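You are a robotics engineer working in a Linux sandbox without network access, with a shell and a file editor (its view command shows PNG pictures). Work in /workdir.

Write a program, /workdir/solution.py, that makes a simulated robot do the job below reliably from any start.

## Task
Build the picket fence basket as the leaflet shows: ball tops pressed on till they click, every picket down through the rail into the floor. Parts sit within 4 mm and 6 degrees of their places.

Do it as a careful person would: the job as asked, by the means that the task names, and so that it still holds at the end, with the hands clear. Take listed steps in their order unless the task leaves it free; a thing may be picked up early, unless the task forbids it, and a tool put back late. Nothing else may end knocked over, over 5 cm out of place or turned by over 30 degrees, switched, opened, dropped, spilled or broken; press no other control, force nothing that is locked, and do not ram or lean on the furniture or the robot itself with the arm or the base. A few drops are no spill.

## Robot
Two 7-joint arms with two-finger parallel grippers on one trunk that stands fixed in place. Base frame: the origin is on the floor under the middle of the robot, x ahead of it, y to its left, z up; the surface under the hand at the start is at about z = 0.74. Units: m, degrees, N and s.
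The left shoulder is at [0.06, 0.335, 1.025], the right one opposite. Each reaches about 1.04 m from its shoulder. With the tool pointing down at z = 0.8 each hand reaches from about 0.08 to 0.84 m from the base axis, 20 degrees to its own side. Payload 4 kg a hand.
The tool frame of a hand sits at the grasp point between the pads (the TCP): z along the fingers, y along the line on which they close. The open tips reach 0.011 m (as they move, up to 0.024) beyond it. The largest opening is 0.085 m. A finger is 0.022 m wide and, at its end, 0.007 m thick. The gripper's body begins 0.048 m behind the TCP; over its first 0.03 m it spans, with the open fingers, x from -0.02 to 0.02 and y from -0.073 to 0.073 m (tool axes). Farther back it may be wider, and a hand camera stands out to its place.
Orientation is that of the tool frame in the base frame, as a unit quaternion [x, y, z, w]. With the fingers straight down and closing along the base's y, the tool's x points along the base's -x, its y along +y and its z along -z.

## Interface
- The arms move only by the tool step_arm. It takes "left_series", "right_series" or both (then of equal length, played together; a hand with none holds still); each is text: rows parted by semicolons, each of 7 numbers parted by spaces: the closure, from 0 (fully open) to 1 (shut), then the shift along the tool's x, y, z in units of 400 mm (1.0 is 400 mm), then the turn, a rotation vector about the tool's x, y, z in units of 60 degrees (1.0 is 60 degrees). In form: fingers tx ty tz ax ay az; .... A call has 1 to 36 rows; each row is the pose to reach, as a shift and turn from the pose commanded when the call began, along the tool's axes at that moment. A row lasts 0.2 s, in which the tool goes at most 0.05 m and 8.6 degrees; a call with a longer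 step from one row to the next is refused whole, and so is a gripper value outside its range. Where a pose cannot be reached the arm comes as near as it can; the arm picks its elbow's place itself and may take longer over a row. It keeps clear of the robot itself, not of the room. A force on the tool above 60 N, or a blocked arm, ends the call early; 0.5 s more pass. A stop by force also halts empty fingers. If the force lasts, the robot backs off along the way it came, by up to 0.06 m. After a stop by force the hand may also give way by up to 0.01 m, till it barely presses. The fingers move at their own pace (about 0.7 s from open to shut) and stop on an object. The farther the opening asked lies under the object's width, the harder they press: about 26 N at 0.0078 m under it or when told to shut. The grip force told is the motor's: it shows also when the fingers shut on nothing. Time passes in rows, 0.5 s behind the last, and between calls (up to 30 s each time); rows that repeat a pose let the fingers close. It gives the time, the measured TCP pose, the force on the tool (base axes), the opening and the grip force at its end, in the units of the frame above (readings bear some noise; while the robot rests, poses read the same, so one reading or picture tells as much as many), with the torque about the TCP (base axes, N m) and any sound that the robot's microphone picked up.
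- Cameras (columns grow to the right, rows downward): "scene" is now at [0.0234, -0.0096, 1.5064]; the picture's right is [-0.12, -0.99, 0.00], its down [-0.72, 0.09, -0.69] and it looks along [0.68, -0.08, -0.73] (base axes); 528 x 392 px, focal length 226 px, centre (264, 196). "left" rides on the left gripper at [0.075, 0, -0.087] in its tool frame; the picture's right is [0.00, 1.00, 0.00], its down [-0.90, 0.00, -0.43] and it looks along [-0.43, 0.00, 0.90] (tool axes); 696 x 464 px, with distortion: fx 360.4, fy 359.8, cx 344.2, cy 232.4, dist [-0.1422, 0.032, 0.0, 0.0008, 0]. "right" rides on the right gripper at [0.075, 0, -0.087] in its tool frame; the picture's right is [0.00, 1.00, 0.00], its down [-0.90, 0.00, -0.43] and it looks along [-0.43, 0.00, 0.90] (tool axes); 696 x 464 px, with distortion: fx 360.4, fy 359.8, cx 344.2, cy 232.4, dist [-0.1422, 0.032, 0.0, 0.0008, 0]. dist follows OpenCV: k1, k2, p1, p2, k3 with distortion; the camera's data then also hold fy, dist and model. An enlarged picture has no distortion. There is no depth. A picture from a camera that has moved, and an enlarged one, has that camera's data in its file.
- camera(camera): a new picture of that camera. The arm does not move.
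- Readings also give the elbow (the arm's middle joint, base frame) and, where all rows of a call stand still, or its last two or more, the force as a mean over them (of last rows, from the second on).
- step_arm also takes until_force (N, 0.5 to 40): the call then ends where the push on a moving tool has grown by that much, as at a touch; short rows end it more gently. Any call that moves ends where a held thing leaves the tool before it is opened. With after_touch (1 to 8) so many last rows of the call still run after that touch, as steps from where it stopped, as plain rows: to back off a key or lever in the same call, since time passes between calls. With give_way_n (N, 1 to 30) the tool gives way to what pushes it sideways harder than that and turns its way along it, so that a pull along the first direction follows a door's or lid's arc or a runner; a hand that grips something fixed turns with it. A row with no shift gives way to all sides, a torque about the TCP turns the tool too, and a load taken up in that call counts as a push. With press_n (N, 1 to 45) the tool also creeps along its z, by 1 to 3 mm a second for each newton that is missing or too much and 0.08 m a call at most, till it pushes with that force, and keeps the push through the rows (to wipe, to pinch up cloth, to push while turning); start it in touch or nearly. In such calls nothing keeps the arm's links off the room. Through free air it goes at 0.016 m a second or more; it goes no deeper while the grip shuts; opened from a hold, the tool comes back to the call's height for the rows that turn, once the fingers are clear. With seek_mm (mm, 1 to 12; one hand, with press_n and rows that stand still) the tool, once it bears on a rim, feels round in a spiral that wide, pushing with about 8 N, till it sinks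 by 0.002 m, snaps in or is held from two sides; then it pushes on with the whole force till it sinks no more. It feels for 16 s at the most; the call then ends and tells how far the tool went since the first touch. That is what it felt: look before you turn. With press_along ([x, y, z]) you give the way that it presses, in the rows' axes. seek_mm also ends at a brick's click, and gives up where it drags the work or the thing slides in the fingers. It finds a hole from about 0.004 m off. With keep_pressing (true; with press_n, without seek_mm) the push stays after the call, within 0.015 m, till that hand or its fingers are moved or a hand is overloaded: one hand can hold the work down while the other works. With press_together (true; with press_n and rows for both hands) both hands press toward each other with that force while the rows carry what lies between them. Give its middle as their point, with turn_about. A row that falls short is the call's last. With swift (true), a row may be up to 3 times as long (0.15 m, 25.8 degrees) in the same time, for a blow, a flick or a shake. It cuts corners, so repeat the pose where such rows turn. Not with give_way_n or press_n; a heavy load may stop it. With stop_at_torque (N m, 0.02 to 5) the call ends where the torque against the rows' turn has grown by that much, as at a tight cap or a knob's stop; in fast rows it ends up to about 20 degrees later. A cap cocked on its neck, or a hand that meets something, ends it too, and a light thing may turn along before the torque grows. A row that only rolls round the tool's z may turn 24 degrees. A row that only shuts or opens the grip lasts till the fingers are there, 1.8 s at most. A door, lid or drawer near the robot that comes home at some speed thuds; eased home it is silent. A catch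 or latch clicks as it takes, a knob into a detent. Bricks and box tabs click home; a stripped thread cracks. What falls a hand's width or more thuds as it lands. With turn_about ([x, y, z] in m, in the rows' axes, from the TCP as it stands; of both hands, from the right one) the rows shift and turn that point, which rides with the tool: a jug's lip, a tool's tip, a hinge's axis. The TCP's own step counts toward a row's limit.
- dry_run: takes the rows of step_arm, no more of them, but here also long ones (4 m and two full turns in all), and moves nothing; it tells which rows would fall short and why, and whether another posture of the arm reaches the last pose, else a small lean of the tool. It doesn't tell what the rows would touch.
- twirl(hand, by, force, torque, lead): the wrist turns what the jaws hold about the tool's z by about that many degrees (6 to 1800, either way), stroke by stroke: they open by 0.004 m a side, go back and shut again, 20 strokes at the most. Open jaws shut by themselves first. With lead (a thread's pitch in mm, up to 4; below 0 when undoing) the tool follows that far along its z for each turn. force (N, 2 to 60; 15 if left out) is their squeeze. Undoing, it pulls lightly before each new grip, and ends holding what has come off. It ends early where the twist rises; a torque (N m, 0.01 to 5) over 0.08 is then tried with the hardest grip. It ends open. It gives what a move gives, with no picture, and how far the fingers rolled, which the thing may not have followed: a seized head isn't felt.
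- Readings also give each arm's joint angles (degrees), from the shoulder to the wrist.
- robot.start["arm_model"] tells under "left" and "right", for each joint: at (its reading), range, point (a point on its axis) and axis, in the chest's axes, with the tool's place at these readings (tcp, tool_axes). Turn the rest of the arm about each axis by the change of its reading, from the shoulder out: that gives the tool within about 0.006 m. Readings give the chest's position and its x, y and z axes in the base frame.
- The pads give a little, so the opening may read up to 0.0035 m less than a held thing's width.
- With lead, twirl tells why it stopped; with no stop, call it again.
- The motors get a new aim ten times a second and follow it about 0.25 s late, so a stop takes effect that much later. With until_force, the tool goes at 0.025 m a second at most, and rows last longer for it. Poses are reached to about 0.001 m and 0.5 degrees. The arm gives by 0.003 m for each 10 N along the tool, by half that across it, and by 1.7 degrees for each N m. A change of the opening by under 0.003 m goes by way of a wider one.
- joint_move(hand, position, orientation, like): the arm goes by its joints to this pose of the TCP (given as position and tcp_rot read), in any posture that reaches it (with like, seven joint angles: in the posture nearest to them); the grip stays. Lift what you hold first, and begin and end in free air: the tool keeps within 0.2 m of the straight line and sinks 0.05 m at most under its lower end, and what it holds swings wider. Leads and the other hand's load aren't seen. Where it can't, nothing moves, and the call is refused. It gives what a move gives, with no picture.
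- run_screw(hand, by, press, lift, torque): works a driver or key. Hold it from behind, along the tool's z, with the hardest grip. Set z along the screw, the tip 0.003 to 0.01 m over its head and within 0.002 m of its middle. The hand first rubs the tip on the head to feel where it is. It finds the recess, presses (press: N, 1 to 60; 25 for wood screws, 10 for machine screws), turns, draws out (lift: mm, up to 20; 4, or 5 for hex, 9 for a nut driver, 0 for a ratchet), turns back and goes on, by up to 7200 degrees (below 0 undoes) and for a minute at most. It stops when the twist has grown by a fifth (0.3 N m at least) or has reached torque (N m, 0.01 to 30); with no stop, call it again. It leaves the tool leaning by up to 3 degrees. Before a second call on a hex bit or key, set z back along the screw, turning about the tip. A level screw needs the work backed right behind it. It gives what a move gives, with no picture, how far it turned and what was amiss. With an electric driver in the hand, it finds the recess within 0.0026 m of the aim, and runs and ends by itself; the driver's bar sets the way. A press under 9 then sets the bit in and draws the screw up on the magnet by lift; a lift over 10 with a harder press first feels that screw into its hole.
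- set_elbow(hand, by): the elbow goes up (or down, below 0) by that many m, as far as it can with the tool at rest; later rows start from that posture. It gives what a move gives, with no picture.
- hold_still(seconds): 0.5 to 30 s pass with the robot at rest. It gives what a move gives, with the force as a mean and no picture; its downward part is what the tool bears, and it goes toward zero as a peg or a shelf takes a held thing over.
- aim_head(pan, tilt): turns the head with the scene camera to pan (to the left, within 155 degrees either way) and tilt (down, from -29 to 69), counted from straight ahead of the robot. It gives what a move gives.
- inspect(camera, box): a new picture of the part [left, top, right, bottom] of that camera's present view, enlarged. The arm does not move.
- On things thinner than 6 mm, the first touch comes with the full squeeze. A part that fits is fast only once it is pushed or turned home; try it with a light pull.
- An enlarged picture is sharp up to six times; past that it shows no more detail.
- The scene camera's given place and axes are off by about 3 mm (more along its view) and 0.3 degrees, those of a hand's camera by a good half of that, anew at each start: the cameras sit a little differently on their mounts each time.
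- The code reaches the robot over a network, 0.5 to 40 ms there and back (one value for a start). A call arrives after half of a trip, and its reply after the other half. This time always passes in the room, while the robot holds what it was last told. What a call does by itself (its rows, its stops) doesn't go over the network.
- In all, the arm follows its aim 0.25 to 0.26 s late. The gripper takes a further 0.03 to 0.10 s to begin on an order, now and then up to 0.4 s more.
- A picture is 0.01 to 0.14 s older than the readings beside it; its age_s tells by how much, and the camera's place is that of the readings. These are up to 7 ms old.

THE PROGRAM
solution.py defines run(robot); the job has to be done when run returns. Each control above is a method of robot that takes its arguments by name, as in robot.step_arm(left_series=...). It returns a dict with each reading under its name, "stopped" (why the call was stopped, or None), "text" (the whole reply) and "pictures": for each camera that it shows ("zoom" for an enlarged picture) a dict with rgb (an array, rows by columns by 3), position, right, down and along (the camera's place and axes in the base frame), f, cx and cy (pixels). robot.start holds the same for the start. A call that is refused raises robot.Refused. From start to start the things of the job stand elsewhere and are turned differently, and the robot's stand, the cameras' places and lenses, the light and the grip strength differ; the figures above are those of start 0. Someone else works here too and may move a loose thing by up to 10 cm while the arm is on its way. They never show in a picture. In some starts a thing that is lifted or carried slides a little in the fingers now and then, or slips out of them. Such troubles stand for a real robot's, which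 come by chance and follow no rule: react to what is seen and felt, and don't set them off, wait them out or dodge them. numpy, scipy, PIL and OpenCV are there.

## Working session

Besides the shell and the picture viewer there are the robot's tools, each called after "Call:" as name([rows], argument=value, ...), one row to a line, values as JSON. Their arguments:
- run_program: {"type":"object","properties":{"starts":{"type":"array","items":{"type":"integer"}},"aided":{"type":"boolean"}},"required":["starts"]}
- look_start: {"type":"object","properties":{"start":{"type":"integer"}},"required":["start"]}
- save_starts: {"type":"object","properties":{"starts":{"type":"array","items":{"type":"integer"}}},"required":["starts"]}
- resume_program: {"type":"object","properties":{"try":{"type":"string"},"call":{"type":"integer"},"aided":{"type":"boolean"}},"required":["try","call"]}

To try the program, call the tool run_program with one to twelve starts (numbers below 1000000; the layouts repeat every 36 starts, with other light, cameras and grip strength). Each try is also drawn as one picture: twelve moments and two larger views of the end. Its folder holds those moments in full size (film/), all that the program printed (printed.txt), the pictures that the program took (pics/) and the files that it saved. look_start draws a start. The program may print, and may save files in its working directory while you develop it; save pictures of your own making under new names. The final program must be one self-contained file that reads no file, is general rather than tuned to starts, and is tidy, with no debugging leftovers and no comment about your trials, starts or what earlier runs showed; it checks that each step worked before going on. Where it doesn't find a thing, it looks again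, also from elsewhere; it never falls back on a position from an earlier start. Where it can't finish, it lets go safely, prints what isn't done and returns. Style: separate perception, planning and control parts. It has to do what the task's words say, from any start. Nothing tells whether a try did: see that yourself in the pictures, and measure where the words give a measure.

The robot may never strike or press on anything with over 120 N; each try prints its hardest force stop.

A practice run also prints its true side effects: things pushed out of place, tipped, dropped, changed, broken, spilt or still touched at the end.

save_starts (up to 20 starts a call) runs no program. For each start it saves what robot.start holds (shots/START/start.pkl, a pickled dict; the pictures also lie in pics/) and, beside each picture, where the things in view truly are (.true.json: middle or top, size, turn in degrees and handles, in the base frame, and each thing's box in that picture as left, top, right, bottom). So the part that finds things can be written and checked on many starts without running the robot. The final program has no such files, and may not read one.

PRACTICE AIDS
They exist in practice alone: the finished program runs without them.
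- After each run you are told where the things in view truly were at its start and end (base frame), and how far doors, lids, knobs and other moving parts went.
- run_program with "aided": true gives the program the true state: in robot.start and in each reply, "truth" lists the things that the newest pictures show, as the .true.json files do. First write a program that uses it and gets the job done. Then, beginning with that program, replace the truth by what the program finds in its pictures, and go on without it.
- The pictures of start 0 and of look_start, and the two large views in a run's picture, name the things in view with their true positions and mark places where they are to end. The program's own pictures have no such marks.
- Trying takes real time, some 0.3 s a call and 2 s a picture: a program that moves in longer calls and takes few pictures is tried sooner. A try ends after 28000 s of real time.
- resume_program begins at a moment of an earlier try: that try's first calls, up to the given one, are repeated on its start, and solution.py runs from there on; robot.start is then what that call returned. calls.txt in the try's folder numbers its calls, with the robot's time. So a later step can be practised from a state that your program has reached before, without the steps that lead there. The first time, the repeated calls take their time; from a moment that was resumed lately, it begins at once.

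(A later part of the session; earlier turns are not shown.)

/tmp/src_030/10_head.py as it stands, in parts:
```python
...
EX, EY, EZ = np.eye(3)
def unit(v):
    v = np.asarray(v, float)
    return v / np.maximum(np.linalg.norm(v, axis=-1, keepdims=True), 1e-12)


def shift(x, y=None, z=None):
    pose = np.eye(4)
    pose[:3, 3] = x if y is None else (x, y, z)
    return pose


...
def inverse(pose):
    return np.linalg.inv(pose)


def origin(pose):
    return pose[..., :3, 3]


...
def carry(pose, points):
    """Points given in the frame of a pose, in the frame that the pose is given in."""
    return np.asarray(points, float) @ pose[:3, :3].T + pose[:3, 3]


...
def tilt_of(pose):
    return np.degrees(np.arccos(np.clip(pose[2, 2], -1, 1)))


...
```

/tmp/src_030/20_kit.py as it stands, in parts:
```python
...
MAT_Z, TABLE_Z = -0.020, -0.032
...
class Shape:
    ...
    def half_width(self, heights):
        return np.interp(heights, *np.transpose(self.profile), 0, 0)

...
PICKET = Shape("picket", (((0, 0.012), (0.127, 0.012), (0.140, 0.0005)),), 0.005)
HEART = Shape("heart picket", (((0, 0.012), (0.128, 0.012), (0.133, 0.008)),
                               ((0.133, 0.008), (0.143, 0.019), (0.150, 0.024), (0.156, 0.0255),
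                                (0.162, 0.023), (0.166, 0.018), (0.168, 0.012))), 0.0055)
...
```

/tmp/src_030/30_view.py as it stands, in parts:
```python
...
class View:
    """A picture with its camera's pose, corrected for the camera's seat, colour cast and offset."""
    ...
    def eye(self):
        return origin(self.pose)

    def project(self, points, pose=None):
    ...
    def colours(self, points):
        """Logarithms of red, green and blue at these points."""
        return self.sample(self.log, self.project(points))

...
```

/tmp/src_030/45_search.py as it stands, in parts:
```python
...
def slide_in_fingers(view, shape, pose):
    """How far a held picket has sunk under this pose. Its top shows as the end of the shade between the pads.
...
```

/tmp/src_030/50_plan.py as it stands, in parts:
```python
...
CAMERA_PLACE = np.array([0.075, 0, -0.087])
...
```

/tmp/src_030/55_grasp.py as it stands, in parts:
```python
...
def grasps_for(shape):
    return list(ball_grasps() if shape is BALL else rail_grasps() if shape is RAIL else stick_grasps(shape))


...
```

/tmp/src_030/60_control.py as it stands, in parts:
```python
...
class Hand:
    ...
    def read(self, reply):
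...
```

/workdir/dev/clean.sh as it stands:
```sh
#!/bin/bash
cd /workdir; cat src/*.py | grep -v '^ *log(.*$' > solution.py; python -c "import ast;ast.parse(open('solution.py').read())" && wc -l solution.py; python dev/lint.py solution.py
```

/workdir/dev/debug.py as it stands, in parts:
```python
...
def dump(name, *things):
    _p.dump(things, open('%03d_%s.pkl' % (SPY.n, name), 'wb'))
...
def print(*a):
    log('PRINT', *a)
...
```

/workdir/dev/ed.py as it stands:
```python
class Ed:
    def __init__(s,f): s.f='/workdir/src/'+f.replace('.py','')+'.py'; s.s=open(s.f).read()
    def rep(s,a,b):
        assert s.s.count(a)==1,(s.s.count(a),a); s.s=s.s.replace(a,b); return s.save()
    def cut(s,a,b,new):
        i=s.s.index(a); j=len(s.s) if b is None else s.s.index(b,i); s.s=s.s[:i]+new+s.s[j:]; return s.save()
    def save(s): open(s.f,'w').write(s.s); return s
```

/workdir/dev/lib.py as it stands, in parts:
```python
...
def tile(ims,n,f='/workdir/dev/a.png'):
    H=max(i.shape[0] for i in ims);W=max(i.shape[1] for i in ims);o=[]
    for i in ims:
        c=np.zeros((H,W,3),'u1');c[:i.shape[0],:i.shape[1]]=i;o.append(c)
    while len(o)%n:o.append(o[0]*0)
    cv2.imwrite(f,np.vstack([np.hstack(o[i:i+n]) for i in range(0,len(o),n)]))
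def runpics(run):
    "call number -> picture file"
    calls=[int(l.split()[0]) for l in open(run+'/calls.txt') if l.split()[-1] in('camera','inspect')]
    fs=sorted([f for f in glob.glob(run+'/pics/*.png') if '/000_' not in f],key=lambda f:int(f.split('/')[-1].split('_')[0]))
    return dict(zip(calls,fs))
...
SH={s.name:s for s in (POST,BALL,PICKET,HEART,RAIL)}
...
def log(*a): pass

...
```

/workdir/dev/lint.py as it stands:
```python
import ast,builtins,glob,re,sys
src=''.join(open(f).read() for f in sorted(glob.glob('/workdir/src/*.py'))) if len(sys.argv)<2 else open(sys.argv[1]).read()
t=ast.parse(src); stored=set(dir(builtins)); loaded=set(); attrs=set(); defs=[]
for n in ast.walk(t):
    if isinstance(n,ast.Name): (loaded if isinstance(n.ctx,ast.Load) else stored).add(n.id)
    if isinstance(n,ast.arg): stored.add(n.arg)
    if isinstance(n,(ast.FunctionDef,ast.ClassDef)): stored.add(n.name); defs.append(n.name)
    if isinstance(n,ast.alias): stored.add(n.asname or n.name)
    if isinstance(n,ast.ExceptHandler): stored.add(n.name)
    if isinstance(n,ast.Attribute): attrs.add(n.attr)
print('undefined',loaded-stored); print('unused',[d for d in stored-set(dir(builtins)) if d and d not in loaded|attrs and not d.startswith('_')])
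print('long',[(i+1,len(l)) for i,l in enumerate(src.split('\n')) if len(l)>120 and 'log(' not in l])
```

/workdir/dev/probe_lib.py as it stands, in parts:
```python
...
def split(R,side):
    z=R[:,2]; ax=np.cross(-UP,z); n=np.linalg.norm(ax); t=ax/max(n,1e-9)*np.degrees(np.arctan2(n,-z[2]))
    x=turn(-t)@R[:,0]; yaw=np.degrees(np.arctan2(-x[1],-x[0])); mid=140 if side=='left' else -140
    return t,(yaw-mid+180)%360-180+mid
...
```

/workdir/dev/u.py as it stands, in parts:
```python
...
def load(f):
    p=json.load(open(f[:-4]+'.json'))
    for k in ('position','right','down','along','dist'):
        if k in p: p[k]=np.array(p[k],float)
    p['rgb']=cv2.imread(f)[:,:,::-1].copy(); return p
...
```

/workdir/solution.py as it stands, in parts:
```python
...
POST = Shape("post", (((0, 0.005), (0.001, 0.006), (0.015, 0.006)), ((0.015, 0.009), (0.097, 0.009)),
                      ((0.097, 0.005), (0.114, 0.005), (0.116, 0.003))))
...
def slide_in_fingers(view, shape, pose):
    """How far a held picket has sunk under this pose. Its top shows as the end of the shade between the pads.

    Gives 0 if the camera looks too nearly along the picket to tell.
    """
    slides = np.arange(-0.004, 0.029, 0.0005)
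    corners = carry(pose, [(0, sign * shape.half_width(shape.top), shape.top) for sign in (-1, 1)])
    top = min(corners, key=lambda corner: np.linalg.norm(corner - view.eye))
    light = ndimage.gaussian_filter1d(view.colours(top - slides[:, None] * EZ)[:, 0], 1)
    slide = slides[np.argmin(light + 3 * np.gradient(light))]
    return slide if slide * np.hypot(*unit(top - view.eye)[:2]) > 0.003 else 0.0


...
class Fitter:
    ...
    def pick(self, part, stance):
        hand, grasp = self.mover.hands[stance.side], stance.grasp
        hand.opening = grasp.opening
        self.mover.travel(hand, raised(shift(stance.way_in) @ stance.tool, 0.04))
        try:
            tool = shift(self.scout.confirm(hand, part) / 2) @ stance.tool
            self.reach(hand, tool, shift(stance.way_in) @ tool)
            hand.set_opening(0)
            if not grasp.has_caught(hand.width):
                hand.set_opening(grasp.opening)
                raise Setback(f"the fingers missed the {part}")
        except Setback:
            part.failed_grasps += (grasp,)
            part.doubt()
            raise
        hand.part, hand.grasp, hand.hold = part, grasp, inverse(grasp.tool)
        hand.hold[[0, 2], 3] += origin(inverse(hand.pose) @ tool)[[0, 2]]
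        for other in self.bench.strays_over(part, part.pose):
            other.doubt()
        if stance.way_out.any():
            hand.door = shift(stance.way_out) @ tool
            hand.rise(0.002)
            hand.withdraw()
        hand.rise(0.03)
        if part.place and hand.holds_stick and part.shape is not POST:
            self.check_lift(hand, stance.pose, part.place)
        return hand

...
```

```bash
cd /workdir && cat > dev/t_slide.py <<'E'
exec(open('/workdir/dev/lib.py').read())
import re,os
def tool_of(v):
    # camera -> tool
    M=np.eye(4); M[:3,0]=(0,1,0); M[:3,1]=unit(np.array((-0.903,0,-0.43))); M[:3,2]=unit(np.array((-0.43,0,0.903))); M[:3,3]=CAMERA_PLACE
    return v.told@inverse(M)
def pose_of(v,shape):
    T=tool_of(v)
    best=None
    for g in grasps_for(shape)[:39]:
        P=T@inverse(g.tool)
        c=tilt_of(P)+abs(origin(P)[2]-(0.772+MAT_Z+0.03))*1000
        if best is None or c<best[0]: best=(c,P)
    return best
def collect():
    out=[]
    for run in sorted(glob.glob('/workdir/runs/02[2-8]_*')+glob.glob('/workdir/runs/030_*')):
        R=runpics(run); tr={}
        if os.path.exists(run+'/log.txt'):
            L=open(run+'/log.txt').read().split('\n')
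            for i,l in enumerate(L):
                if l.startswith('LIFT'):
                    n=int(re.search(r'#(\d+)',L[i-1]).group(1))
                    t=next((x for x in L[i-3:i] if 'TRUE' in x),None)
                    z=-float(re.search(r'base \[(.*?)\]',t).group(1).split()[2]) if t else np.nan
                    tr[n]=(HEART if 'heart' in l else PICKET,z,float(l.split()[-1]))
        else:
            for n,f in R.items():
                if 'left' in f or 'right' in f: tr[n]=(None,np.nan,np.nan)
        for n,(s,z,old) in tr.items():
            if n not in R: continue
            if s is None:
                p=json.load(open(R[n][:-4]+'.json')); 
                if 'dist' not in p: continue
                p['rgb']=np.zeros((2,2,3)); v=View(p)
                c=[(pose_of(v,q)[0],q.name) for q in (PICKET,HEART)]
                if min(c)[0]>4: continue
                s=SH[min(c)[1]]
            out.append((run.split('/')[-1],n,R[n],s.name,z,old))
    pickle.dump(out,open('/tmp/lifts.pkl','wb'))
if not os.path.exists('/tmp/lifts.pkl'): collect()
D=pickle.load(open('/tmp/lifts.pkl','rb'))
prof=[]
for run,n,f,s,z,old in D:
    v=View(load(f)); s=SH[s]; c,P=pose_of(v,s)
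    if c>5: continue
    slides = np.arange(-0.010, 0.034, 0.0005)
    corners = carry(P, [(0, sign * s.half_width(s.top), s.top) for sign in (-1, 1)])
    top = min(corners, key=lambda corner: np.linalg.norm(corner - v.eye))
    light = v.colours(top - slides[:, None] * EZ)
    u=v.project(np.array([top,top-0.029*EZ]))
    prof.append(dict(run=run,n=n,f=f,s=s.name,z=z,old=old,now=slide_in_fingers(v,s,P)*1000,light=light,u=u,P=P,k=np.hypot(*unit(top - v.eye)[:2])))
pickle.dump(prof,open('/tmp/prof.pkl','wb'))
print(len(D),len(prof))
for p in prof:
    if p['now']>6 or p['z']>4 or p['old']>6: print(p['run'],p['n'],p['s'],'true %.1f old %.1f now %.1f k %.2f'%(p['z'],p['old'],p['now'],p['k']))
E
time python dev/t_slide.py
```

```text
645 645
024_start19 275 picket true 21.4 old 19.5 now 19.5 k 0.42
025_start66 308 picket true 0.3 old 19.5 now 0.0 k 0.00
025_start66 330 picket true 0.2 old 18.0 now 0.0 k 0.00
025_start68 232 picket true -0.3 old 28.5 now 0.0 k 0.00
025_start68 247 picket true -0.3 old 26.5 now 0.0 k 0.00
025_start68 269 picket true 0.1 old 27.0 now 0.0 k 0.00
025_start68 288 picket true -0.5 old 28.5 now 0.0 k 0.00
025_start68 310 picket true -0.0 old 28.5 now 0.0 k 0.00
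025_start68 333 picket true 0.2 old 27.5 now 0.0 k 0.00
025_start68 352 picket true -0.5 old 27.0 now 0.0 k 0.00
025_start68 373 picket true -0.0 old 28.0 now 0.0 k 0.00
025_start69 240 picket true -0.5 old 12.5 now 0.0 k 0.77
025_start71 226 picket true 0.6 old 0.5 now 13.0 k 0.77
027_start89 195 picket true nan old nan now 27.5 k 0.55
027_start92 357 picket true nan old nan now 20.5 k 0.55
027_start93 182 picket true nan old nan now 6.5 k 0.55
027_start94 198 picket true nan old nan now 26.0 k 0.55
027_start95 51 picket true nan old nan now 21.0 k 0.67
028_start102 285 picket true nan old nan now 26.0 k 0.67
028_start105 293 picket true nan old nan now 13.0 k 0.77
028_start105 307 picket true nan old nan now 13.5 k 0.77
028_start105 331 picket true nan old nan now 12.5 k 0.77
028_start105 354 picket true nan old nan now 13.0 k 0.77
028_start105 378 picket true nan old nan now 13.0 k 0.77
028_start109 275 picket true nan old nan now 20.5 k 0.42
030_start105 264 picket true 0.2 old 0.0 now 12.5 k 0.77
real	0m10.160s
user	0m8.134s
sys	0m0.357s
```

```bash
cd /workdir && cat > /tmp/v.py <<'E'
exec(open('/workdir/dev/lib.py').read())
prof=pickle.load(open('/tmp/prof.pkl','rb'))
sel=[p for p in prof if p['now']>6]
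sel=[p for i,p in enumerate(sel) if not(p['run']=='028_start105' and p['n']>300)]
sel+=prof[5:600:150]
ims=[]
for p in sel:
    im=cv2.imread(p['f']); c=p['u'].mean(0).astype(int)
    im=np.clip(255*(im/255.)**0.6,0,255).astype('u1')
    crop=cv2.resize(im[c[1]-60:c[1]+60,c[0]-40:c[0]+40],None,fx=2.5,fy=2.5,interpolation=cv2.INTER_CUBIC)
    for u in p['u']: cv2.circle(crop,tuple(((u-c+(40,60))*2.5).astype(int)),2,(0,255,0),-1)
    g=np.full((300,200,3),255,'u1')
    for ch,col in enumerate(((0,0,255),(0,180,0),(255,0,0))):
        L=p['light'][:,ch]; pts=np.stack([(L-2.5)*60,np.arange(len(L))*3.4],1).astype(np.int32); cv2.polylines(g,[pts],False,col,1)
    cv2.line(g,(0,68),(200,68),(0,0,0))
    o=np.hstack([crop,g]); cv2.putText(o,'%s:%d %.0f'%(p['run'][9:],p['n'],p['now']),(2,14),0,.5,(0,255,0),2); ims.append(o)
tile(ims,4)
E
python /tmp/v.py
```

```text
(no output)
```

View /workdir/dev/a.png

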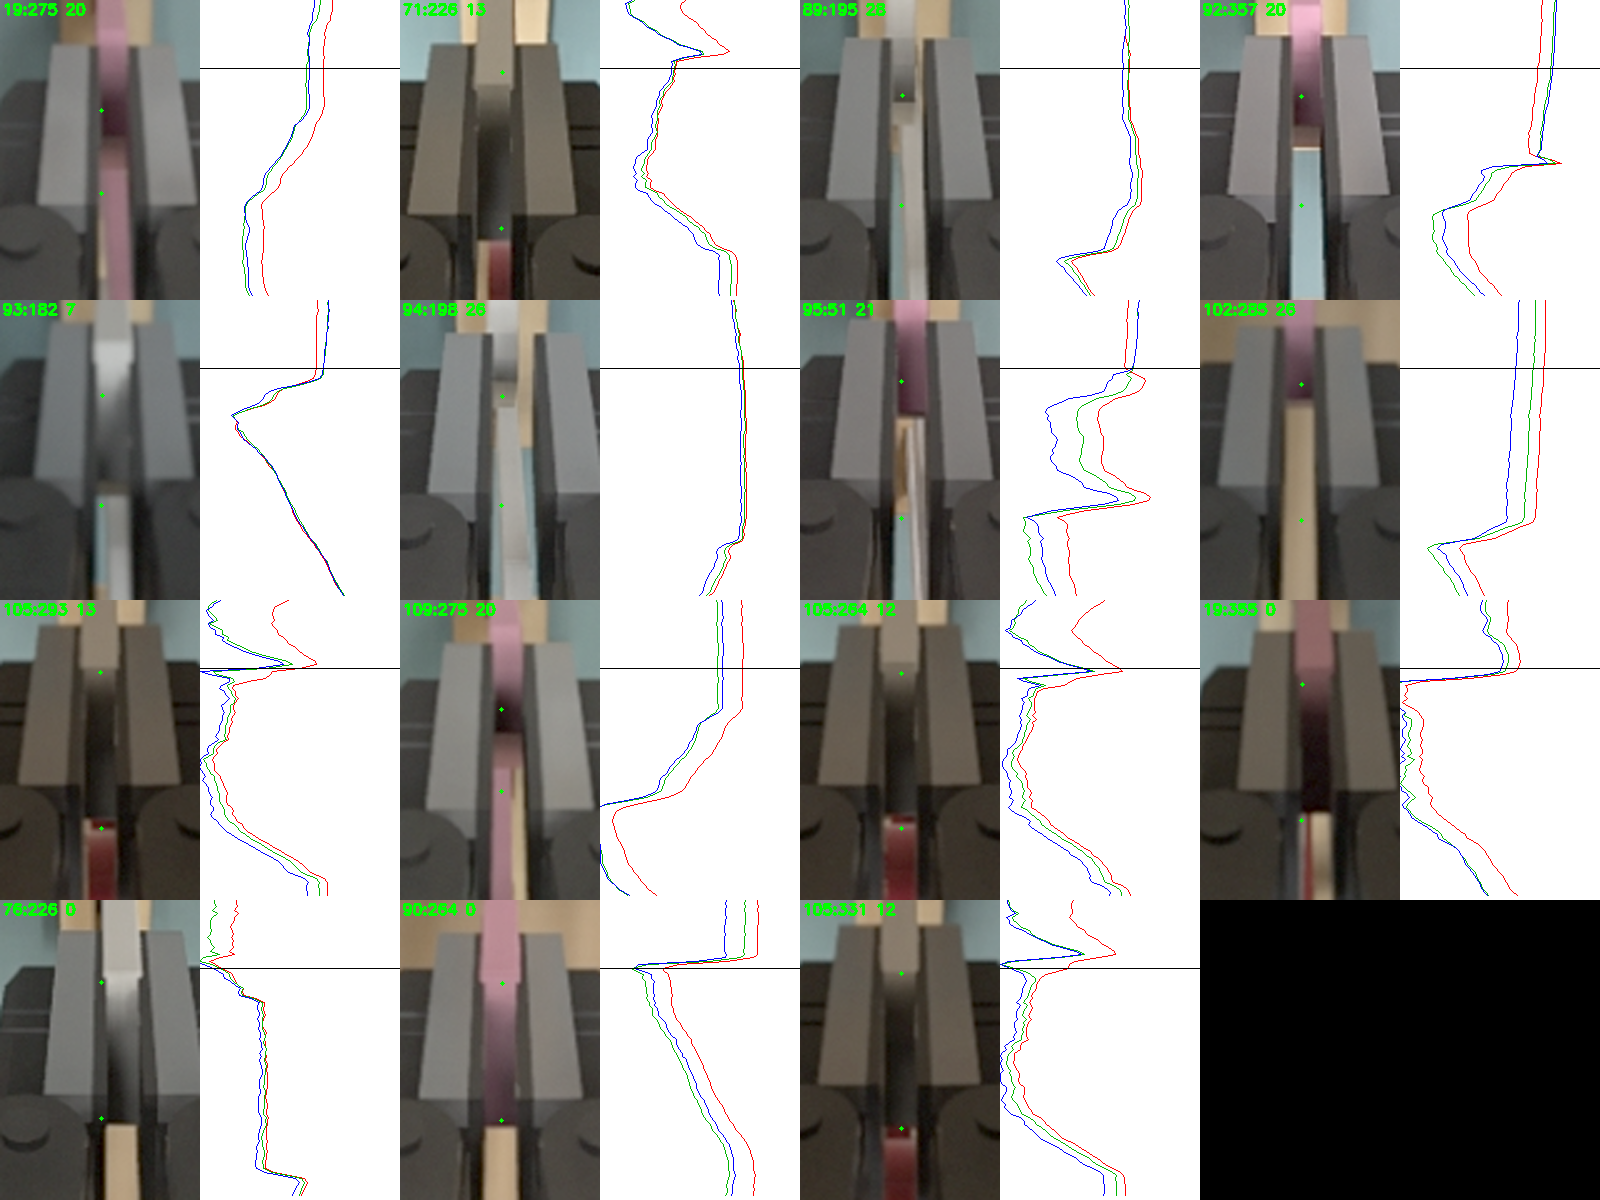

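```bash
cd /workdir && cat > /tmp/v2.py <<'E'
exec(open('/workdir/dev/lib.py').read())
prof=pickle.load(open('/tmp/prof.pkl','rb'))
rng=np.random.default_rng(0)
slides = np.arange(-0.004, 0.029, 0.0005)
real={('19',275),('89',195),('92',357),('94',198),('95',51),('102',285),('109',275)}
LL=[]
for p in prof:
    pic=load(p['f']); v=View(pic); s=SH[p['s']]; L=[]
    for k in range(12):
        P=shift(*(rng.normal(size=3)*0.0005))@p['P']
        corners = carry(P, [(0, sign * s.half_width(s.top), s.top) for sign in (-1, 1)])
        top = min(corners, key=lambda corner: np.linalg.norm(corner - v.eye))
        L.append(ndimage.gaussian_filter1d(v.colours(top - slides[:, None] * EZ)[:, 0], 1))
    LL.append(np.array(L))
for w,b in ((3,0),(5,0),(8,0),(12,0),(3,20),(5,10),(5,20),(8,10),(8,20),(6,20),(6,30),(12,20)):
    fa=hit=0;bad=[]
    for p,L in zip(prof,LL):
        s=slides[np.argmin(L+w*np.gradient(L,axis=1)+b*slides,1)]
        al=(s>0.01)&(s*p['k']>0.003)
        if (p['run'][9:],p['n']) in real: hit+=al.mean(); bad+=[('miss',p['run'][9:],p['n'])]*int(al.mean()<.8)
        else: fa+=al.mean(); bad+=[(p['run'][9:],p['n'])]*int(al.mean()>.2)
    print(w,b,'false %.2f hits %.2f'%(fa,hit),bad[:8])
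E
python /tmp/v2.py; cat runs/027_start89/printed.txt runs/027_start94/printed.txt | head; sed -n 190,202p runs/027_start89/calls.txt
```

```text
3 0 false 7.50 hits 6.83 [('71', 226), ('78', 210), ('105', 293), ('105', 307), ('105', 331), ('105', 354), ('105', 378), ('105', 264)]
5 0 false 2.17 hits 6.75 [('105', 307), ('105', 331)]
8 0 false 1.08 hits 6.83 [('117', 166)]
12 0 false 2.00 hits 6.83 [('63', 347), ('85', 147), ('117', 166)]
3 20 false 1.58 hits 5.42 [('miss', '19', 275), ('miss', '94', 198), ('105', 307), ('105', 331)]
5 10 false 0.17 hits 6.42 [('miss', '94', 198)]
5 20 false 0.08 hits 5.58 [('miss', '19', 275), ('miss', '94', 198)]
8 10 false 0.00 hits 6.75 []
8 20 false 0.00 hits 6.08 [('miss', '19', 275), ('miss', '94', 198)]
6 20 false 0.00 hits 5.83 [('miss', '19', 275), ('miss', '94', 198)]
6 30 false 0.00 hits 5.42 [('miss', '19', 275), ('miss', '94', 198)]
12 20 false 0.00 hits 6.75 []
Setback: the white picket slipped out of the fingers.
Setback: the white picket slipped out of the fingers.
190 494.8 s step_arm
191 496.9 s step_arm
192 498.4 s step_arm
193 499.3 s step_arm
194 500.4 s step_arm
195 500.4 s camera
196 501.6 s step_arm
197 503.6 s step_arm
198 507.5 s step_arm
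199 509.6 s joint_move
200 509.6 s inspect
201 509.7 s inspect
202 509.7 s inspect
```

```bash
cd /workdir/dev && PYTHONPATH=. python - <<'E'
from ed import Ed
Ed('45_search').rep('''    slide = slides[np.argmin(light + 3 * np.gradient(light))]''','''    slide = slides[np.argmin(light + 8 * np.gradient(light) + 10 * slides)]''')
Ed('45_search').rep('''Its top shows as the end of the shade between the pads.''','''Its top is where the shade between the pads ends sharply.''')
Ed('70_job').rep('''        if part.place and hand.holds_stick and part.shape is not POST:''','''        if part.place and hand.holds_stick and part.shape is not POST and part.attempts < 5:''')
E
cd .. && dev/clean.sh && grep -n "def slide_in_fingers" -A14 solution.py && wc -l solution.py && grep -n "log(\|SPY\|open(" solution.py | grep -v "np.log" | head
```

```text
2773 solution.py
undefined set()
unused ['run']
long []
908:def slide_in_fingers(view, shape, pose):
909-    """How far a held picket has sunk under this pose. Its top is where the shade between the pads ends sharply.
910-
911-    Gives 0 if the camera looks too nearly along the picket to tell.
912-    """
913-    slides = np.arange(-0.004, 0.029, 0.0005)
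914-    corners = carry(pose, [(0, sign * shape.half_width(shape.top), shape.top) for sign in (-1, 1)])
915-    top = min(corners, key=lambda corner: np.linalg.norm(corner - view.eye))
916-    light = ndimage.gaussian_filter1d(view.colours(top - slides[:, None] * EZ)[:, 0], 1)
917-    slide = slides[np.argmin(light + 8 * np.gradient(light) + 10 * slides)]
918-    return slide if slide * np.hypot(*unit(top - view.eye)[:2]) > 0.003 else 0.0
919-
920-
921-def measure_held(clues, shape, tool, hold):
922-    """The pose of a stick that may have slid and swung between the pads, and the share of its outline that fits."""
2773 solution.py
690:# The ranges of log(red / green) and log(green / blue) that each paint shows, from full light to shade.
```

Call:
run_program(starts=[121,122,123,124,125,126,127,128,129,130,131,132])

```text
start 121: the program ran to its end; ended at 831 s after 349 calls; force stops 0; side effects: none; picture: runs/031_start121/film.png
truly, at the start (base frame, m): fence rail middle [0.52, 0.28, 0.77], turned -90.0 degrees; fence post middle [0.36, 0.361, 0.813], turned -90.0 degrees; fence post middle [0.36, 0.307, 0.813], turned -90.0 degrees; fence post middle [0.36, 0.253, 0.813], turned -90.0 degrees; fence post middle [0.36, 0.199, 0.813], turned -90.0 degrees; fence picket middle [0.452, -0.195, 0.822], turned -90.0 degrees; heart picket middle [0.541, -0.195, 0.836], turned -90.0 degrees; fence picket middle [0.362, -0.14, 0.822], turned -90.0 degrees; fence picket middle [0.452, -0.14, 0.822], turned -90.0 degrees; fence picket middle [0.542, -0.14, 0.822], turned -90.0 degrees; fence picket middle [0.542, -0.305, 0.822], turned -90.0 degrees; fence picket middle [0.362, -0.25, 0.822], turned -90.0 degrees; fence picket middle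 [0.452, -0.25, 0.822], turned -90.0 degrees; fence picket middle [0.542, -0.25, 0.822], turned -90.0 degrees; fence picket middle [0.362, -0.195, 0.822], turned -90.0 degrees; ball top middle [0.394, 0.039, 0.767], turned 174.0 degrees
truly, at the end (base frame, m): fence rail middle [0.501, 0.031, 0.858], turned -90.0 degrees; fence post middle [0.564, 0.118, 0.815], turned -105.0 degrees; fence post middle [0.436, -0.058, 0.815], turned -120.0 degrees; fence post middle [0.436, 0.118, 0.815], turned -105.0 degrees; fence post middle [0.564, -0.058, 0.815], turned -90.0 degrees; fence picket middle [0.436, 0.073, 0.826], turned -90.0 degrees; heart picket middle [0.436, 0.031, 0.84], turned -90.0 degrees; fence picket middle [0.564, 0.073, 0.826], turned -90.0 degrees; fence picket middle [0.565, -0.013, 0.826], turned -90.0 degrees; fence picket middle [0.564, 0.031, 0.826], turned -90.0 degrees; fence picket middle [0.436, -0.012, 0.826], turned -90.0 degrees; fence picket middle [0.521, 0.119, 0.826], turned -180.0 degrees; fence picket middle [0.479, 0.118, 0.826], turned 0.0 degrees; fence picket middle [0.522, -0.057, 0.826], turned 0.0 degrees; fence picket middle [0.48, -0.058, 0.826], turned 0.0 degrees; ball top middle [0.564, -0.058, 0.877], turned -157.0 degrees
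Setback: the white picket slipped out of the fingers.
Setback: the pink picket slid in the fingers.

start 122: the program ran to its end; ended at 678 s after 296 calls; force stops 0; side effects: none; picture: runs/031_start122/film.png
truly, at the start (base frame, m): fence rail middle [0.52, 0.23, 0.77], turned -90.0 degrees; fence post middle [0.36, 0.311, 0.813], turned -90.0 degrees; fence post middle [0.36, 0.257, 0.813], turned -90.0 degrees; fence post middle [0.36, 0.203, 0.813], turned -90.0 degrees; fence post middle [0.36, 0.149, 0.813], turned -90.0 degrees; fence picket middle [0.452, -0.245, 0.822], turned -90.0 degrees; heart picket middle [0.541, -0.245, 0.836], turned -90.0 degrees; fence picket middle [0.362, -0.19, 0.822], turned -90.0 degrees; fence picket middle [0.452, -0.19, 0.822], turned -90.0 degrees; fence picket middle [0.542, -0.19, 0.822], turned -90.0 degrees; fence picket middle [0.542, -0.355, 0.822], turned -90.0 degrees; fence picket middle [0.362, -0.3, 0.822], turned -90.0 degrees; fence picket middle [0.452, -0.3, 0.822], turned -90.0 degrees; fence picket middle [0.542, -0.3, 0.822], turned -90.0 degrees; fence picket middle [0.362, -0.245, 0.822], turned -90.0 degrees; ball top middle [0.275, 0.358, 0.755], turned 8.0 degrees
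truly, at the end (base frame, m): fence rail middle [0.5, -0.02, 0.858], turned -90.0 degrees; fence post middle [0.436, -0.108, 0.815], turned -120.0 degrees; fence post middle [0.564, 0.069, 0.815], turned -90.0 degrees; fence post middle [0.564, -0.107, 0.815], turned -90.0 degrees; fence post middle [0.436, 0.068, 0.815], turned -89.0 degrees; fence picket middle [0.436, 0.023, 0.826], turned -90.0 degrees; heart picket middle [0.436, -0.019, 0.84], turned -90.0 degrees; fence picket middle [0.564, 0.024, 0.826], turned -90.0 degrees; fence picket middle [0.564, -0.062, 0.826], turned -90.0 degrees; fence picket middle [0.479, -0.108, 0.826], turned 180.0 degrees; fence picket middle [0.436, -0.063, 0.826], turned -90.0 degrees; fence picket middle [0.478, 0.069, 0.826], turned 0.0 degrees; fence picket middle [0.52, 0.069, 0.826], turned 0.0 degrees; fence picket middle [0.521, -0.107, 0.826], turned 0.0 degrees; fence picket middle [0.564, -0.019, 0.826], turned -90.0 degrees; ball top middle [0.436, -0.108, 0.877], turned -7.0 degrees

start 123: the program ran to its end; ended at 957 s after 420 calls; force stops 0; side effects: none; picture: runs/031_start123/film.png
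truly, at the start (base frame, m): fence rail middle [0.52, 0.18, 0.77], turned -90.0 degrees; fence post middle [0.36, 0.261, 0.813], turned -90.0 degrees; fence post middle [0.36, 0.207, 0.813], turned -90.0 degrees; fence post middle [0.36, 0.153, 0.813], turned -90.0 degrees; fence post middle [0.36, 0.099, 0.813], turned -90.0 degrees; fence picket middle [0.452, -0.295, 0.822], turned -90.0 degrees; heart picket middle [0.541, -0.295, 0.836], turned -90.0 degrees; fence picket middle [0.362, -0.24, 0.822], turned -90.0 degrees; fence picket middle [0.452, -0.24, 0.822], turned -90.0 degrees; fence picket middle [0.542, -0.24, 0.822], turned -90.0 degrees; fence picket middle [0.542, -0.405, 0.822], turned -90.0 degrees; fence picket middle [0.362, -0.35, 0.822], turned -90.0 degrees; fence picket middle [0.452, -0.35, 0.822], turned -90.0 degrees; fence picket middle [0.542, -0.35, 0.822], turned -90.0 degrees; fence picket middle [0.362, -0.295, 0.822], turned -90.0 degrees; ball top middle [0.406, 0.131, 0.767], turned 121.0 degrees
truly, at the end (base frame, m): fence rail middle [0.5, -0.07, 0.858], turned -90.0 degrees; fence post middle [0.436, 0.018, 0.815], turned -102.0 degrees; fence post middle [0.564, 0.018, 0.815], turned -79.0 degrees; fence post middle [0.436, -0.158, 0.815], turned -101.0 degrees; fence post middle [0.564, -0.158, 0.815], turned -83.0 degrees; fence picket middle [0.436, -0.027, 0.826], turned -90.0 degrees; heart picket middle [0.436, -0.07, 0.84], turned -90.0 degrees; fence picket middle [0.564, -0.026, 0.826], turned -90.0 degrees; fence picket middle [0.564, -0.113, 0.826], turned -90.0 degrees; fence picket middle [0.479, -0.158, 0.826], turned 180.0 degrees; fence picket middle [0.436, -0.113, 0.826], turned -90.0 degrees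; fence picket middle [0.479, 0.018, 0.826], turned 0.0 degrees; fence picket middle [0.521, 0.018, 0.826], turned 0.0 degrees; fence picket middle [0.521, -0.158, 0.826], turned 0.0 degrees; fence picket middle [0.564, -0.07, 0.826], turned -90.0 degrees; ball top middle [0.564, 0.018, 0.877], turned 145.0 degrees
Setback: the pink picket slipped out of the fingers.

start 124: the program ran to its end; ended at 683 s after 301 calls; force stops 0; side effects: none; picture: runs/031_start124/film.png
truly, at the start (base frame, m): fence rail middle [0.52, 0.28, 0.77], turned -90.0 degrees; fence post middle [0.36, 0.361, 0.813], turned -90.0 degrees; fence post middle [0.36, 0.307, 0.813], turned -90.0 degrees; fence post middle [0.36, 0.253, 0.813], turned -90.0 degrees; fence post middle [0.36, 0.199, 0.813], turned -90.0 degrees; fence picket middle [0.452, -0.195, 0.822], turned -90.0 degrees; heart picket middle [0.541, -0.195, 0.836], turned -90.0 degrees; fence picket middle [0.362, -0.14, 0.822], turned -90.0 degrees; fence picket middle [0.452, -0.14, 0.822], turned -90.0 degrees; fence picket middle [0.542, -0.14, 0.822], turned -90.0 degrees; fence picket middle [0.542, -0.305, 0.822], turned -90.0 degrees; fence picket middle [0.362, -0.25, 0.822], turned -90.0 degrees; fence picket middle [0.452, -0.25, 0.822], turned -90.0 degrees; fence picket middle [0.542, -0.25, 0.822], turned -90.0 degrees; fence picket middle [0.362, -0.195, 0.822], turned -90.0 degrees; ball top middle [0.41, 0.324, 0.767], turned -52.0 degrees
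truly, at the end (base frame, m): fence rail middle [0.5, 0.03, 0.858], turned -90.0 degrees; fence post middle [0.564, 0.118, 0.815], turned -105.0 degrees; fence post middle [0.436, -0.058, 0.815], turned -120.0 degrees; fence post middle [0.436, 0.118, 0.815], turned -105.0 degrees; fence post middle [0.564, -0.058, 0.815], turned -90.0 degrees; fence picket middle [0.436, 0.073, 0.826], turned -90.0 degrees; heart picket middle [0.437, 0.03, 0.84], turned -90.0 degrees; fence picket middle [0.564, 0.073, 0.826], turned -90.0 degrees; fence picket middle [0.564, -0.012, 0.826], turned -90.0 degrees; fence picket middle [0.479, -0.058, 0.826], turned -180.0 degrees; fence picket middle [0.436, -0.013, 0.826], turned -90.0 degrees; fence picket middle [0.564, 0.03, 0.826], turned -90.0 degrees; fence picket middle [0.479, 0.118, 0.826], turned 0.0 degrees; fence picket middle [0.522, -0.058, 0.826], turned 0.0 degrees; fence picket middle [0.521, 0.118, 0.826], turned -180.0 degrees; ball top middle [0.564, -0.058, 0.877], turned -69.0 degrees

start 125: the program ran to its end; ended at 780 s after 328 calls; force stops 0; side effects: none; picture: runs/031_start125/film.png
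truly, at the start (base frame, m): fence rail middle [0.52, 0.28, 0.77], turned -90.0 degrees; fence post middle [0.36, 0.361, 0.813], turned -90.0 degrees; fence post middle [0.36, 0.307, 0.813], turned -90.0 degrees; fence post middle [0.36, 0.253, 0.813], turned -90.0 degrees; fence post middle [0.36, 0.199, 0.813], turned -90.0 degrees; fence picket middle [0.452, -0.195, 0.822], turned -90.0 degrees; heart picket middle [0.541, -0.195, 0.836], turned -90.0 degrees; fence picket middle [0.362, -0.14, 0.822], turned -90.0 degrees; fence picket middle [0.452, -0.14, 0.822], turned -90.0 degrees; fence picket middle [0.542, -0.14, 0.822], turned -90.0 degrees; fence picket middle [0.542, -0.305, 0.822], turned -90.0 degrees; fence picket middle [0.362, -0.25, 0.822], turned -90.0 degrees; fence picket middle [0.452, -0.25, 0.822], turned -90.0 degrees; fence picket middle [0.542, -0.25, 0.822], turned -90.0 degrees; fence picket middle [0.362, -0.195, 0.822], turned -90.0 degrees; ball top middle [0.323, 0.443, 0.755], turned -14.0 degrees
truly, at the end (base frame, m): fence rail middle [0.499, 0.03, 0.858], turned -90.0 degrees; fence post middle [0.564, 0.118, 0.815], turned -105.0 degrees; fence post middle [0.436, -0.058, 0.815], turned -120.0 degrees; fence post middle [0.436, 0.118, 0.815], turned -105.0 degrees; fence post middle [0.564, -0.058, 0.815], turned -90.0 degrees; fence picket middle [0.436, 0.074, 0.826], turned -90.0 degrees; heart picket middle [0.436, 0.03, 0.84], turned -90.0 degrees; fence picket middle [0.564, 0.074, 0.826], turned -90.0 degrees; fence picket middle [0.564, -0.012, 0.826], turned -90.0 degrees; fence picket middle [0.479, -0.058, 0.826], turned -180.0 degrees; fence picket middle [0.436, -0.013, 0.826], turned -90.0 degrees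; fence picket middle [0.564, 0.03, 0.826], turned -90.0 degrees; fence picket middle [0.479, 0.118, 0.826], turned 0.0 degrees; fence picket middle [0.521, -0.058, 0.826], turned 0.0 degrees; fence picket middle [0.521, 0.118, 0.826], turned -180.0 degrees; ball top middle [0.564, 0.118, 0.877], turned -43.0 degrees

start 126: the program ran to its end; ended at 641 s after 283 calls; force stops 0; side effects: none; picture: runs/031_start126/film.png
truly, at the start (base frame, m): fence rail middle [0.47, 0.28, 0.77], turned -90.0 degrees; fence post middle [0.31, 0.361, 0.813], turned -90.0 degrees; fence post middle [0.31, 0.307, 0.813], turned -90.0 degrees; fence post middle [0.31, 0.253, 0.813], turned -90.0 degrees; fence post middle [0.31, 0.199, 0.813], turned -90.0 degrees; fence picket middle [0.402, -0.195, 0.822], turned -90.0 degrees; heart picket middle [0.491, -0.195, 0.836], turned -90.0 degrees; fence picket middle [0.312, -0.14, 0.822], turned -90.0 degrees; fence picket middle [0.402, -0.14, 0.822], turned -90.0 degrees; fence picket middle [0.492, -0.14, 0.822], turned -90.0 degrees; fence picket middle [0.492, -0.305, 0.822], turned -90.0 degrees; fence picket middle [0.312, -0.25, 0.822], turned -90.0 degrees; fence picket middle [0.402, -0.25, 0.822], turned -90.0 degrees; fence picket middle [0.492, -0.25, 0.822], turned -90.0 degrees; fence picket middle [0.312, -0.195, 0.822], turned -90.0 degrees; ball top middle [0.226, -0.084, 0.755], turned -133.0 degrees
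truly, at the end (base frame, m): fence rail middle [0.45, 0.03, 0.858], turned -90.0 degrees; fence post middle [0.386, 0.118, 0.815], turned -120.0 degrees; fence post middle [0.386, -0.058, 0.815], turned -120.0 degrees; fence post middle [0.514, 0.118, 0.815], turned -75.0 degrees; fence post middle [0.514, -0.058, 0.815], turned -90.0 degrees; fence picket middle [0.515, -0.013, 0.826], turned -90.0 degrees; heart picket middle [0.386, 0.03, 0.84], turned -90.0 degrees; fence picket middle [0.386, 0.073, 0.826], turned -90.0 degrees; fence picket middle [0.515, 0.073, 0.826], turned -90.0 degrees; fence picket middle [0.429, -0.058, 0.826], turned -180.0 degrees; fence picket middle [0.386, -0.013, 0.826], turned -90.0 degrees; fence picket middle [0.429, 0.118, 0.826], turned 180.0 degrees; fence picket middle [0.514, 0.03, 0.826], turned -90.0 degrees; fence picket middle [0.471, -0.058, 0.826], turned 0.0 degrees; fence picket middle [0.471, 0.118, 0.826], turned 180.0 degrees; ball top middle [0.514, 0.118, 0.877], turned -88.0 degrees

start 127: the program ran to its end; ended at 628 s after 275 calls; force stops 0; side effects: none; picture: runs/031_start127/film.png
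truly, at the start (base frame, m): fence rail middle [0.47, 0.23, 0.77], turned -90.0 degrees; fence post middle [0.31, 0.311, 0.813], turned -90.0 degrees; fence post middle [0.31, 0.257, 0.813], turned -90.0 degrees; fence post middle [0.31, 0.203, 0.813], turned -90.0 degrees; fence post middle [0.31, 0.149, 0.813], turned -90.0 degrees; fence picket middle [0.402, -0.245, 0.822], turned -90.0 degrees; heart picket middle [0.491, -0.245, 0.836], turned -90.0 degrees; fence picket middle [0.312, -0.19, 0.822], turned -90.0 degrees; fence picket middle [0.402, -0.19, 0.822], turned -90.0 degrees; fence picket middle [0.492, -0.19, 0.822], turned -90.0 degrees; fence picket middle [0.492, -0.355, 0.822], turned -90.0 degrees; fence picket middle [0.312, -0.3, 0.822], turned -90.0 degrees; fence picket middle [0.402, -0.3, 0.822], turned -90.0 degrees; fence picket middle [0.492, -0.3, 0.822], turned -90.0 degrees; fence picket middle [0.312, -0.245, 0.822], turned -90.0 degrees; ball top middle [0.36, 0.158, 0.767], turned -179.0 degrees
truly, at the end (base frame, m): fence rail middle [0.45, -0.02, 0.858], turned -90.0 degrees; fence post middle [0.386, 0.068, 0.815], turned -120.0 degrees; fence post middle [0.386, -0.108, 0.815], turned -105.0 degrees; fence post middle [0.514, 0.068, 0.815], turned -75.0 degrees; fence post middle [0.514, -0.108, 0.815], turned -90.0 degrees; fence picket middle [0.386, 0.024, 0.826], turned -90.0 degrees; heart picket middle [0.387, -0.019, 0.84], turned -90.0 degrees; fence picket middle [0.514, 0.023, 0.826], turned -90.0 degrees; fence picket middle [0.514, -0.063, 0.826], turned -90.0 degrees; fence picket middle [0.429, -0.108, 0.826], turned 180.0 degrees; fence picket middle [0.386, -0.063, 0.826], turned -90.0 degrees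; fence picket middle [0.471, -0.108, 0.826], turned 180.0 degrees; fence picket middle [0.472, 0.068, 0.826], turned 0.0 degrees; fence picket middle [0.429, 0.068, 0.826], turned 0.0 degrees; fence picket middle [0.514, -0.02, 0.826], turned -90.0 degrees; ball top middle [0.514, -0.108, 0.877], turned -164.0 degrees

start 128: the program ran to its end; ended at 773 s after 330 calls; force stops 0; side effects: none; picture: runs/031_start128/film.png
truly, at the start (base frame, m): fence rail middle [0.57, 0.38, 0.77], turned -90.0 degrees; fence post middle [0.41, 0.461, 0.813], turned -90.0 degrees; fence post middle [0.41, 0.407, 0.813], turned -90.0 degrees; fence post middle [0.41, 0.353, 0.813], turned -90.0 degrees; fence post middle [0.41, 0.299, 0.813], turned -90.0 degrees; fence picket middle [0.502, -0.095, 0.822], turned -90.0 degrees; heart picket middle [0.591, -0.095, 0.836], turned -90.0 degrees; fence picket middle [0.412, -0.04, 0.822], turned -90.0 degrees; fence picket middle [0.502, -0.04, 0.822], turned -90.0 degrees; fence picket middle [0.592, -0.04, 0.822], turned -90.0 degrees; fence picket middle [0.592, -0.205, 0.822], turned -90.0 degrees; fence picket middle [0.412, -0.15, 0.822], turned -90.0 degrees; fence picket middle [0.502, -0.15, 0.822], turned -90.0 degrees; fence picket middle [0.592, -0.15, 0.822], turned -90.0 degrees; fence picket middle [0.412, -0.095, 0.822], turned -90.0 degrees; ball top middle [0.375, -0.004, 0.767], turned 86.0 degrees
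truly, at the end (base frame, m): fence rail middle [0.55, 0.13, 0.858], turned -90.0 degrees; fence post middle [0.486, 0.218, 0.815], turned -120.0 degrees; fence post middle [0.614, 0.042, 0.815], turned -120.0 degrees; fence post middle [0.486, 0.042, 0.815], turned -120.0 degrees; fence post middle [0.614, 0.218, 0.815], turned -90.0 degrees; fence picket middle [0.486, 0.173, 0.826], turned -90.0 degrees; heart picket middle [0.485, 0.13, 0.84], turned -90.0 degrees; fence picket middle [0.614, 0.087, 0.826], turned -90.0 degrees; fence picket middle [0.614, 0.173, 0.826], turned -90.0 degrees; fence picket middle [0.529, 0.042, 0.826], turned -180.0 degrees; fence picket middle [0.486, 0.087, 0.826], turned -90.0 degrees; fence picket middle [0.529, 0.218, 0.826], turned 0.0 degrees; fence picket middle [0.571, 0.218, 0.826], turned 0.0 degrees; fence picket middle [0.571, 0.042, 0.826], turned 180.0 degrees; fence picket middle [0.614, 0.13, 0.826], turned -90.0 degrees; ball top middle [0.486, 0.218, 0.877], turned 115.0 degrees
Setback: the pink picket slid in the fingers.

start 129: the program ran to its end; ended at 723 s after 313 calls; force stops 0; side effects: none; picture: runs/031_start129/film.png
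truly, at the start (base frame, m): fence rail middle [0.52, 0.28, 0.77], turned -90.0 degrees; fence post middle [0.36, 0.361, 0.813], turned -90.0 degrees; fence post middle [0.36, 0.307, 0.813], turned -90.0 degrees; fence post middle [0.36, 0.253, 0.813], turned -90.0 degrees; fence post middle [0.36, 0.199, 0.813], turned -90.0 degrees; fence picket middle [0.452, -0.195, 0.822], turned -90.0 degrees; heart picket middle [0.541, -0.195, 0.836], turned -90.0 degrees; fence picket middle [0.362, -0.14, 0.822], turned -90.0 degrees; fence picket middle [0.452, -0.14, 0.822], turned -90.0 degrees; fence picket middle [0.542, -0.14, 0.822], turned -90.0 degrees; fence picket middle [0.542, -0.305, 0.822], turned -90.0 degrees; fence picket middle [0.362, -0.25, 0.822], turned -90.0 degrees; fence picket middle [0.452, -0.25, 0.822], turned -90.0 degrees; fence picket middle [0.542, -0.25, 0.822], turned -90.0 degrees; fence picket middle [0.362, -0.195, 0.822], turned -90.0 degrees; ball top middle [0.598, -0.111, 0.767], turned 71.0 degrees
truly, at the end (base frame, m): fence rail middle [0.5, 0.03, 0.858], turned -90.0 degrees; fence post middle [0.564, 0.118, 0.815], turned -104.0 degrees; fence post middle [0.436, -0.058, 0.815], turned -121.0 degrees; fence post middle [0.436, 0.118, 0.815], turned -104.0 degrees; fence post middle [0.565, -0.058, 0.815], turned -90.0 degrees; fence picket middle [0.436, 0.073, 0.826], turned -90.0 degrees; heart picket middle [0.436, 0.03, 0.84], turned -90.0 degrees; fence picket middle [0.564, 0.073, 0.826], turned -90.0 degrees; fence picket middle [0.565, -0.013, 0.826], turned -90.0 degrees; fence picket middle [0.48, -0.058, 0.826], turned -180.0 degrees; fence picket middle [0.436, -0.013, 0.826], turned -90.0 degrees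; fence picket middle [0.564, 0.03, 0.826], turned -90.0 degrees; fence picket middle [0.479, 0.118, 0.826], turned 0.0 degrees; fence picket middle [0.522, -0.058, 0.826], turned 0.0 degrees; fence picket middle [0.522, 0.118, 0.826], turned -180.0 degrees; ball top middle [0.436, -0.058, 0.877], turned 85.0 degrees

start 130: the program ran to its end; ended at 766 s after 332 calls; force stops 0; side effects: none; picture: runs/031_start130/film.png
truly, at the start (base frame, m): fence rail middle [0.47, 0.33, 0.77], turned -90.0 degrees; fence post middle [0.31, 0.411, 0.813], turned -90.0 degrees; fence post middle [0.31, 0.357, 0.813], turned -90.0 degrees; fence post middle [0.31, 0.303, 0.813], turned -90.0 degrees; fence post middle [0.31, 0.249, 0.813], turned -90.0 degrees; fence picket middle [0.402, -0.145, 0.822], turned -90.0 degrees; heart picket middle [0.491, -0.145, 0.836], turned -90.0 degrees; fence picket middle [0.312, -0.09, 0.822], turned -90.0 degrees; fence picket middle [0.402, -0.09, 0.822], turned -90.0 degrees; fence picket middle [0.492, -0.09, 0.822], turned -90.0 degrees; fence picket middle [0.492, -0.255, 0.822], turned -90.0 degrees; fence picket middle [0.312, -0.2, 0.822], turned -90.0 degrees; fence picket middle [0.402, -0.2, 0.822], turned -90.0 degrees; fence picket middle [0.492, -0.2, 0.822], turned -90.0 degrees; fence picket middle [0.312, -0.145, 0.822], turned -90.0 degrees; ball top middle [0.231, -0.046, 0.755], turned 56.0 degrees
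truly, at the end (base frame, m): fence rail middle [0.45, 0.081, 0.858], turned -90.0 degrees; fence post middle [0.515, 0.168, 0.815], turned -120.0 degrees; fence post middle [0.387, 0.169, 0.815], turned -120.0 degrees; fence post middle [0.386, -0.007, 0.815], turned -105.0 degrees; fence post middle [0.514, -0.008, 0.815], turned -90.0 degrees; fence picket middle [0.387, 0.124, 0.826], turned -90.0 degrees; heart picket middle [0.387, 0.081, 0.84], turned -90.0 degrees; fence picket middle [0.514, 0.123, 0.826], turned -90.0 degrees; fence picket middle [0.515, 0.037, 0.826], turned -90.0 degrees; fence picket middle [0.471, -0.008, 0.826], turned 180.0 degrees; fence picket middle [0.386, 0.037, 0.826], turned -90.0 degrees; fence picket middle [0.515, 0.08, 0.826], turned -90.0 degrees; fence picket middle [0.43, 0.168, 0.826], turned 0.0 degrees; fence picket middle [0.429, -0.008, 0.826], turned 0.0 degrees; fence picket middle [0.472, 0.168, 0.826], turned -180.0 degrees; ball top middle [0.387, 0.169, 0.877], turned 26.0 degrees

start 131: the program ran to its end; ended at 770 s after 317 calls; force stops 0; side effects: none; picture: runs/031_start131/film.png
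truly, at the start (base frame, m): fence rail middle [0.47, 0.33, 0.77], turned -90.0 degrees; fence post middle [0.31, 0.411, 0.813], turned -90.0 degrees; fence post middle [0.31, 0.357, 0.813], turned -90.0 degrees; fence post middle [0.31, 0.303, 0.813], turned -90.0 degrees; fence post middle [0.31, 0.249, 0.813], turned -90.0 degrees; fence picket middle [0.402, -0.145, 0.822], turned -90.0 degrees; heart picket middle [0.491, -0.145, 0.836], turned -90.0 degrees; fence picket middle [0.312, -0.09, 0.822], turned -90.0 degrees; fence picket middle [0.402, -0.09, 0.822], turned -90.0 degrees; fence picket middle [0.492, -0.09, 0.822], turned -90.0 degrees; fence picket middle [0.492, -0.255, 0.822], turned -90.0 degrees; fence picket middle [0.312, -0.2, 0.822], turned -90.0 degrees; fence picket middle [0.402, -0.2, 0.822], turned -90.0 degrees; fence picket middle [0.492, -0.2, 0.822], turned -90.0 degrees; fence picket middle [0.312, -0.145, 0.822], turned -90.0 degrees; ball top middle [0.284, 0.196, 0.767], turned 139.0 degrees
truly, at the end (base frame, m): fence rail middle [0.45, 0.08, 0.858], turned -90.0 degrees; fence post middle [0.514, -0.008, 0.815], turned -135.0 degrees; fence post middle [0.386, 0.168, 0.815], turned -120.0 degrees; fence post middle [0.386, -0.008, 0.815], turned -105.0 degrees; fence post middle [0.514, 0.168, 0.815], turned -76.0 degrees; fence picket middle [0.386, 0.123, 0.826], turned -90.0 degrees; heart picket middle [0.386, 0.08, 0.84], turned -90.0 degrees; fence picket middle [0.514, 0.124, 0.826], turned -90.0 degrees; fence picket middle [0.514, 0.037, 0.826], turned -90.0 degrees; fence picket middle [0.471, -0.008, 0.826], turned -180.0 degrees; fence picket middle [0.386, 0.038, 0.826], turned -90.0 degrees; fence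 picket middle [0.514, 0.08, 0.826], turned -90.0 degrees; fence picket middle [0.429, 0.168, 0.826], turned 0.0 degrees; fence picket middle [0.429, -0.007, 0.826], turned 0.0 degrees; fence picket middle [0.471, 0.168, 0.826], turned -180.0 degrees; ball top middle [0.514, -0.008, 0.877], turned 165.0 degrees

start 132: the program ran to its end; ended at 751 s after 321 calls; force stops 0; side effects: none; picture: runs/031_start132/film.png
truly, at the start (base frame, m): fence rail middle [0.47, 0.23, 0.77], turned -90.0 degrees; fence post middle [0.31, 0.311, 0.813], turned -90.0 degrees; fence post middle [0.31, 0.257, 0.813], turned -90.0 degrees; fence post middle [0.31, 0.203, 0.813], turned -90.0 degrees; fence post middle [0.31, 0.149, 0.813], turned -90.0 degrees; fence picket middle [0.402, -0.245, 0.822], turned -90.0 degrees; heart picket middle [0.491, -0.245, 0.836], turned -90.0 degrees; fence picket middle [0.312, -0.19, 0.822], turned -90.0 degrees; fence picket middle [0.402, -0.19, 0.822], turned -90.0 degrees; fence picket middle [0.492, -0.19, 0.822], turned -90.0 degrees; fence picket middle [0.492, -0.355, 0.822], turned -90.0 degrees; fence picket middle [0.312, -0.3, 0.822], turned -90.0 degrees; fence picket middle [0.402, -0.3, 0.822], turned -90.0 degrees; fence picket middle [0.492, -0.3, 0.822], turned -90.0 degrees; fence picket middle [0.312, -0.245, 0.822], turned -90.0 degrees; ball top middle [0.432, -0.243, 0.767], turned 44.0 degrees
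truly, at the end (base frame, m): fence rail middle [0.45, -0.02, 0.858], turned -90.0 degrees; fence post middle [0.386, 0.068, 0.815], turned -120.0 degrees; fence post middle [0.386, -0.108, 0.815], turned -104.0 degrees; fence post middle [0.514, 0.068, 0.815], turned -75.0 degrees; fence post middle [0.514, -0.107, 0.815], turned -90.0 degrees; fence picket middle [0.386, 0.024, 0.826], turned -90.0 degrees; heart picket middle [0.386, -0.02, 0.84], turned -90.0 degrees; fence picket middle [0.514, 0.024, 0.826], turned -90.0 degrees; fence picket middle [0.514, -0.062, 0.826], turned -90.0 degrees; fence picket middle [0.43, -0.107, 0.826], turned -180.0 degrees; fence picket middle [0.386, -0.062, 0.826], turned -90.0 degrees; fence picket middle [0.429, 0.068, 0.826], turned 0.0 degrees; fence picket middle [0.471, 0.069, 0.826], turned 0.0 degrees; fence picket middle [0.472, -0.107, 0.826], turned 0.0 degrees; fence picket middle [0.514, -0.019, 0.826], turned -90.0 degrees; ball top middle [0.386, -0.108, 0.877], turned 55.0 degrees
```

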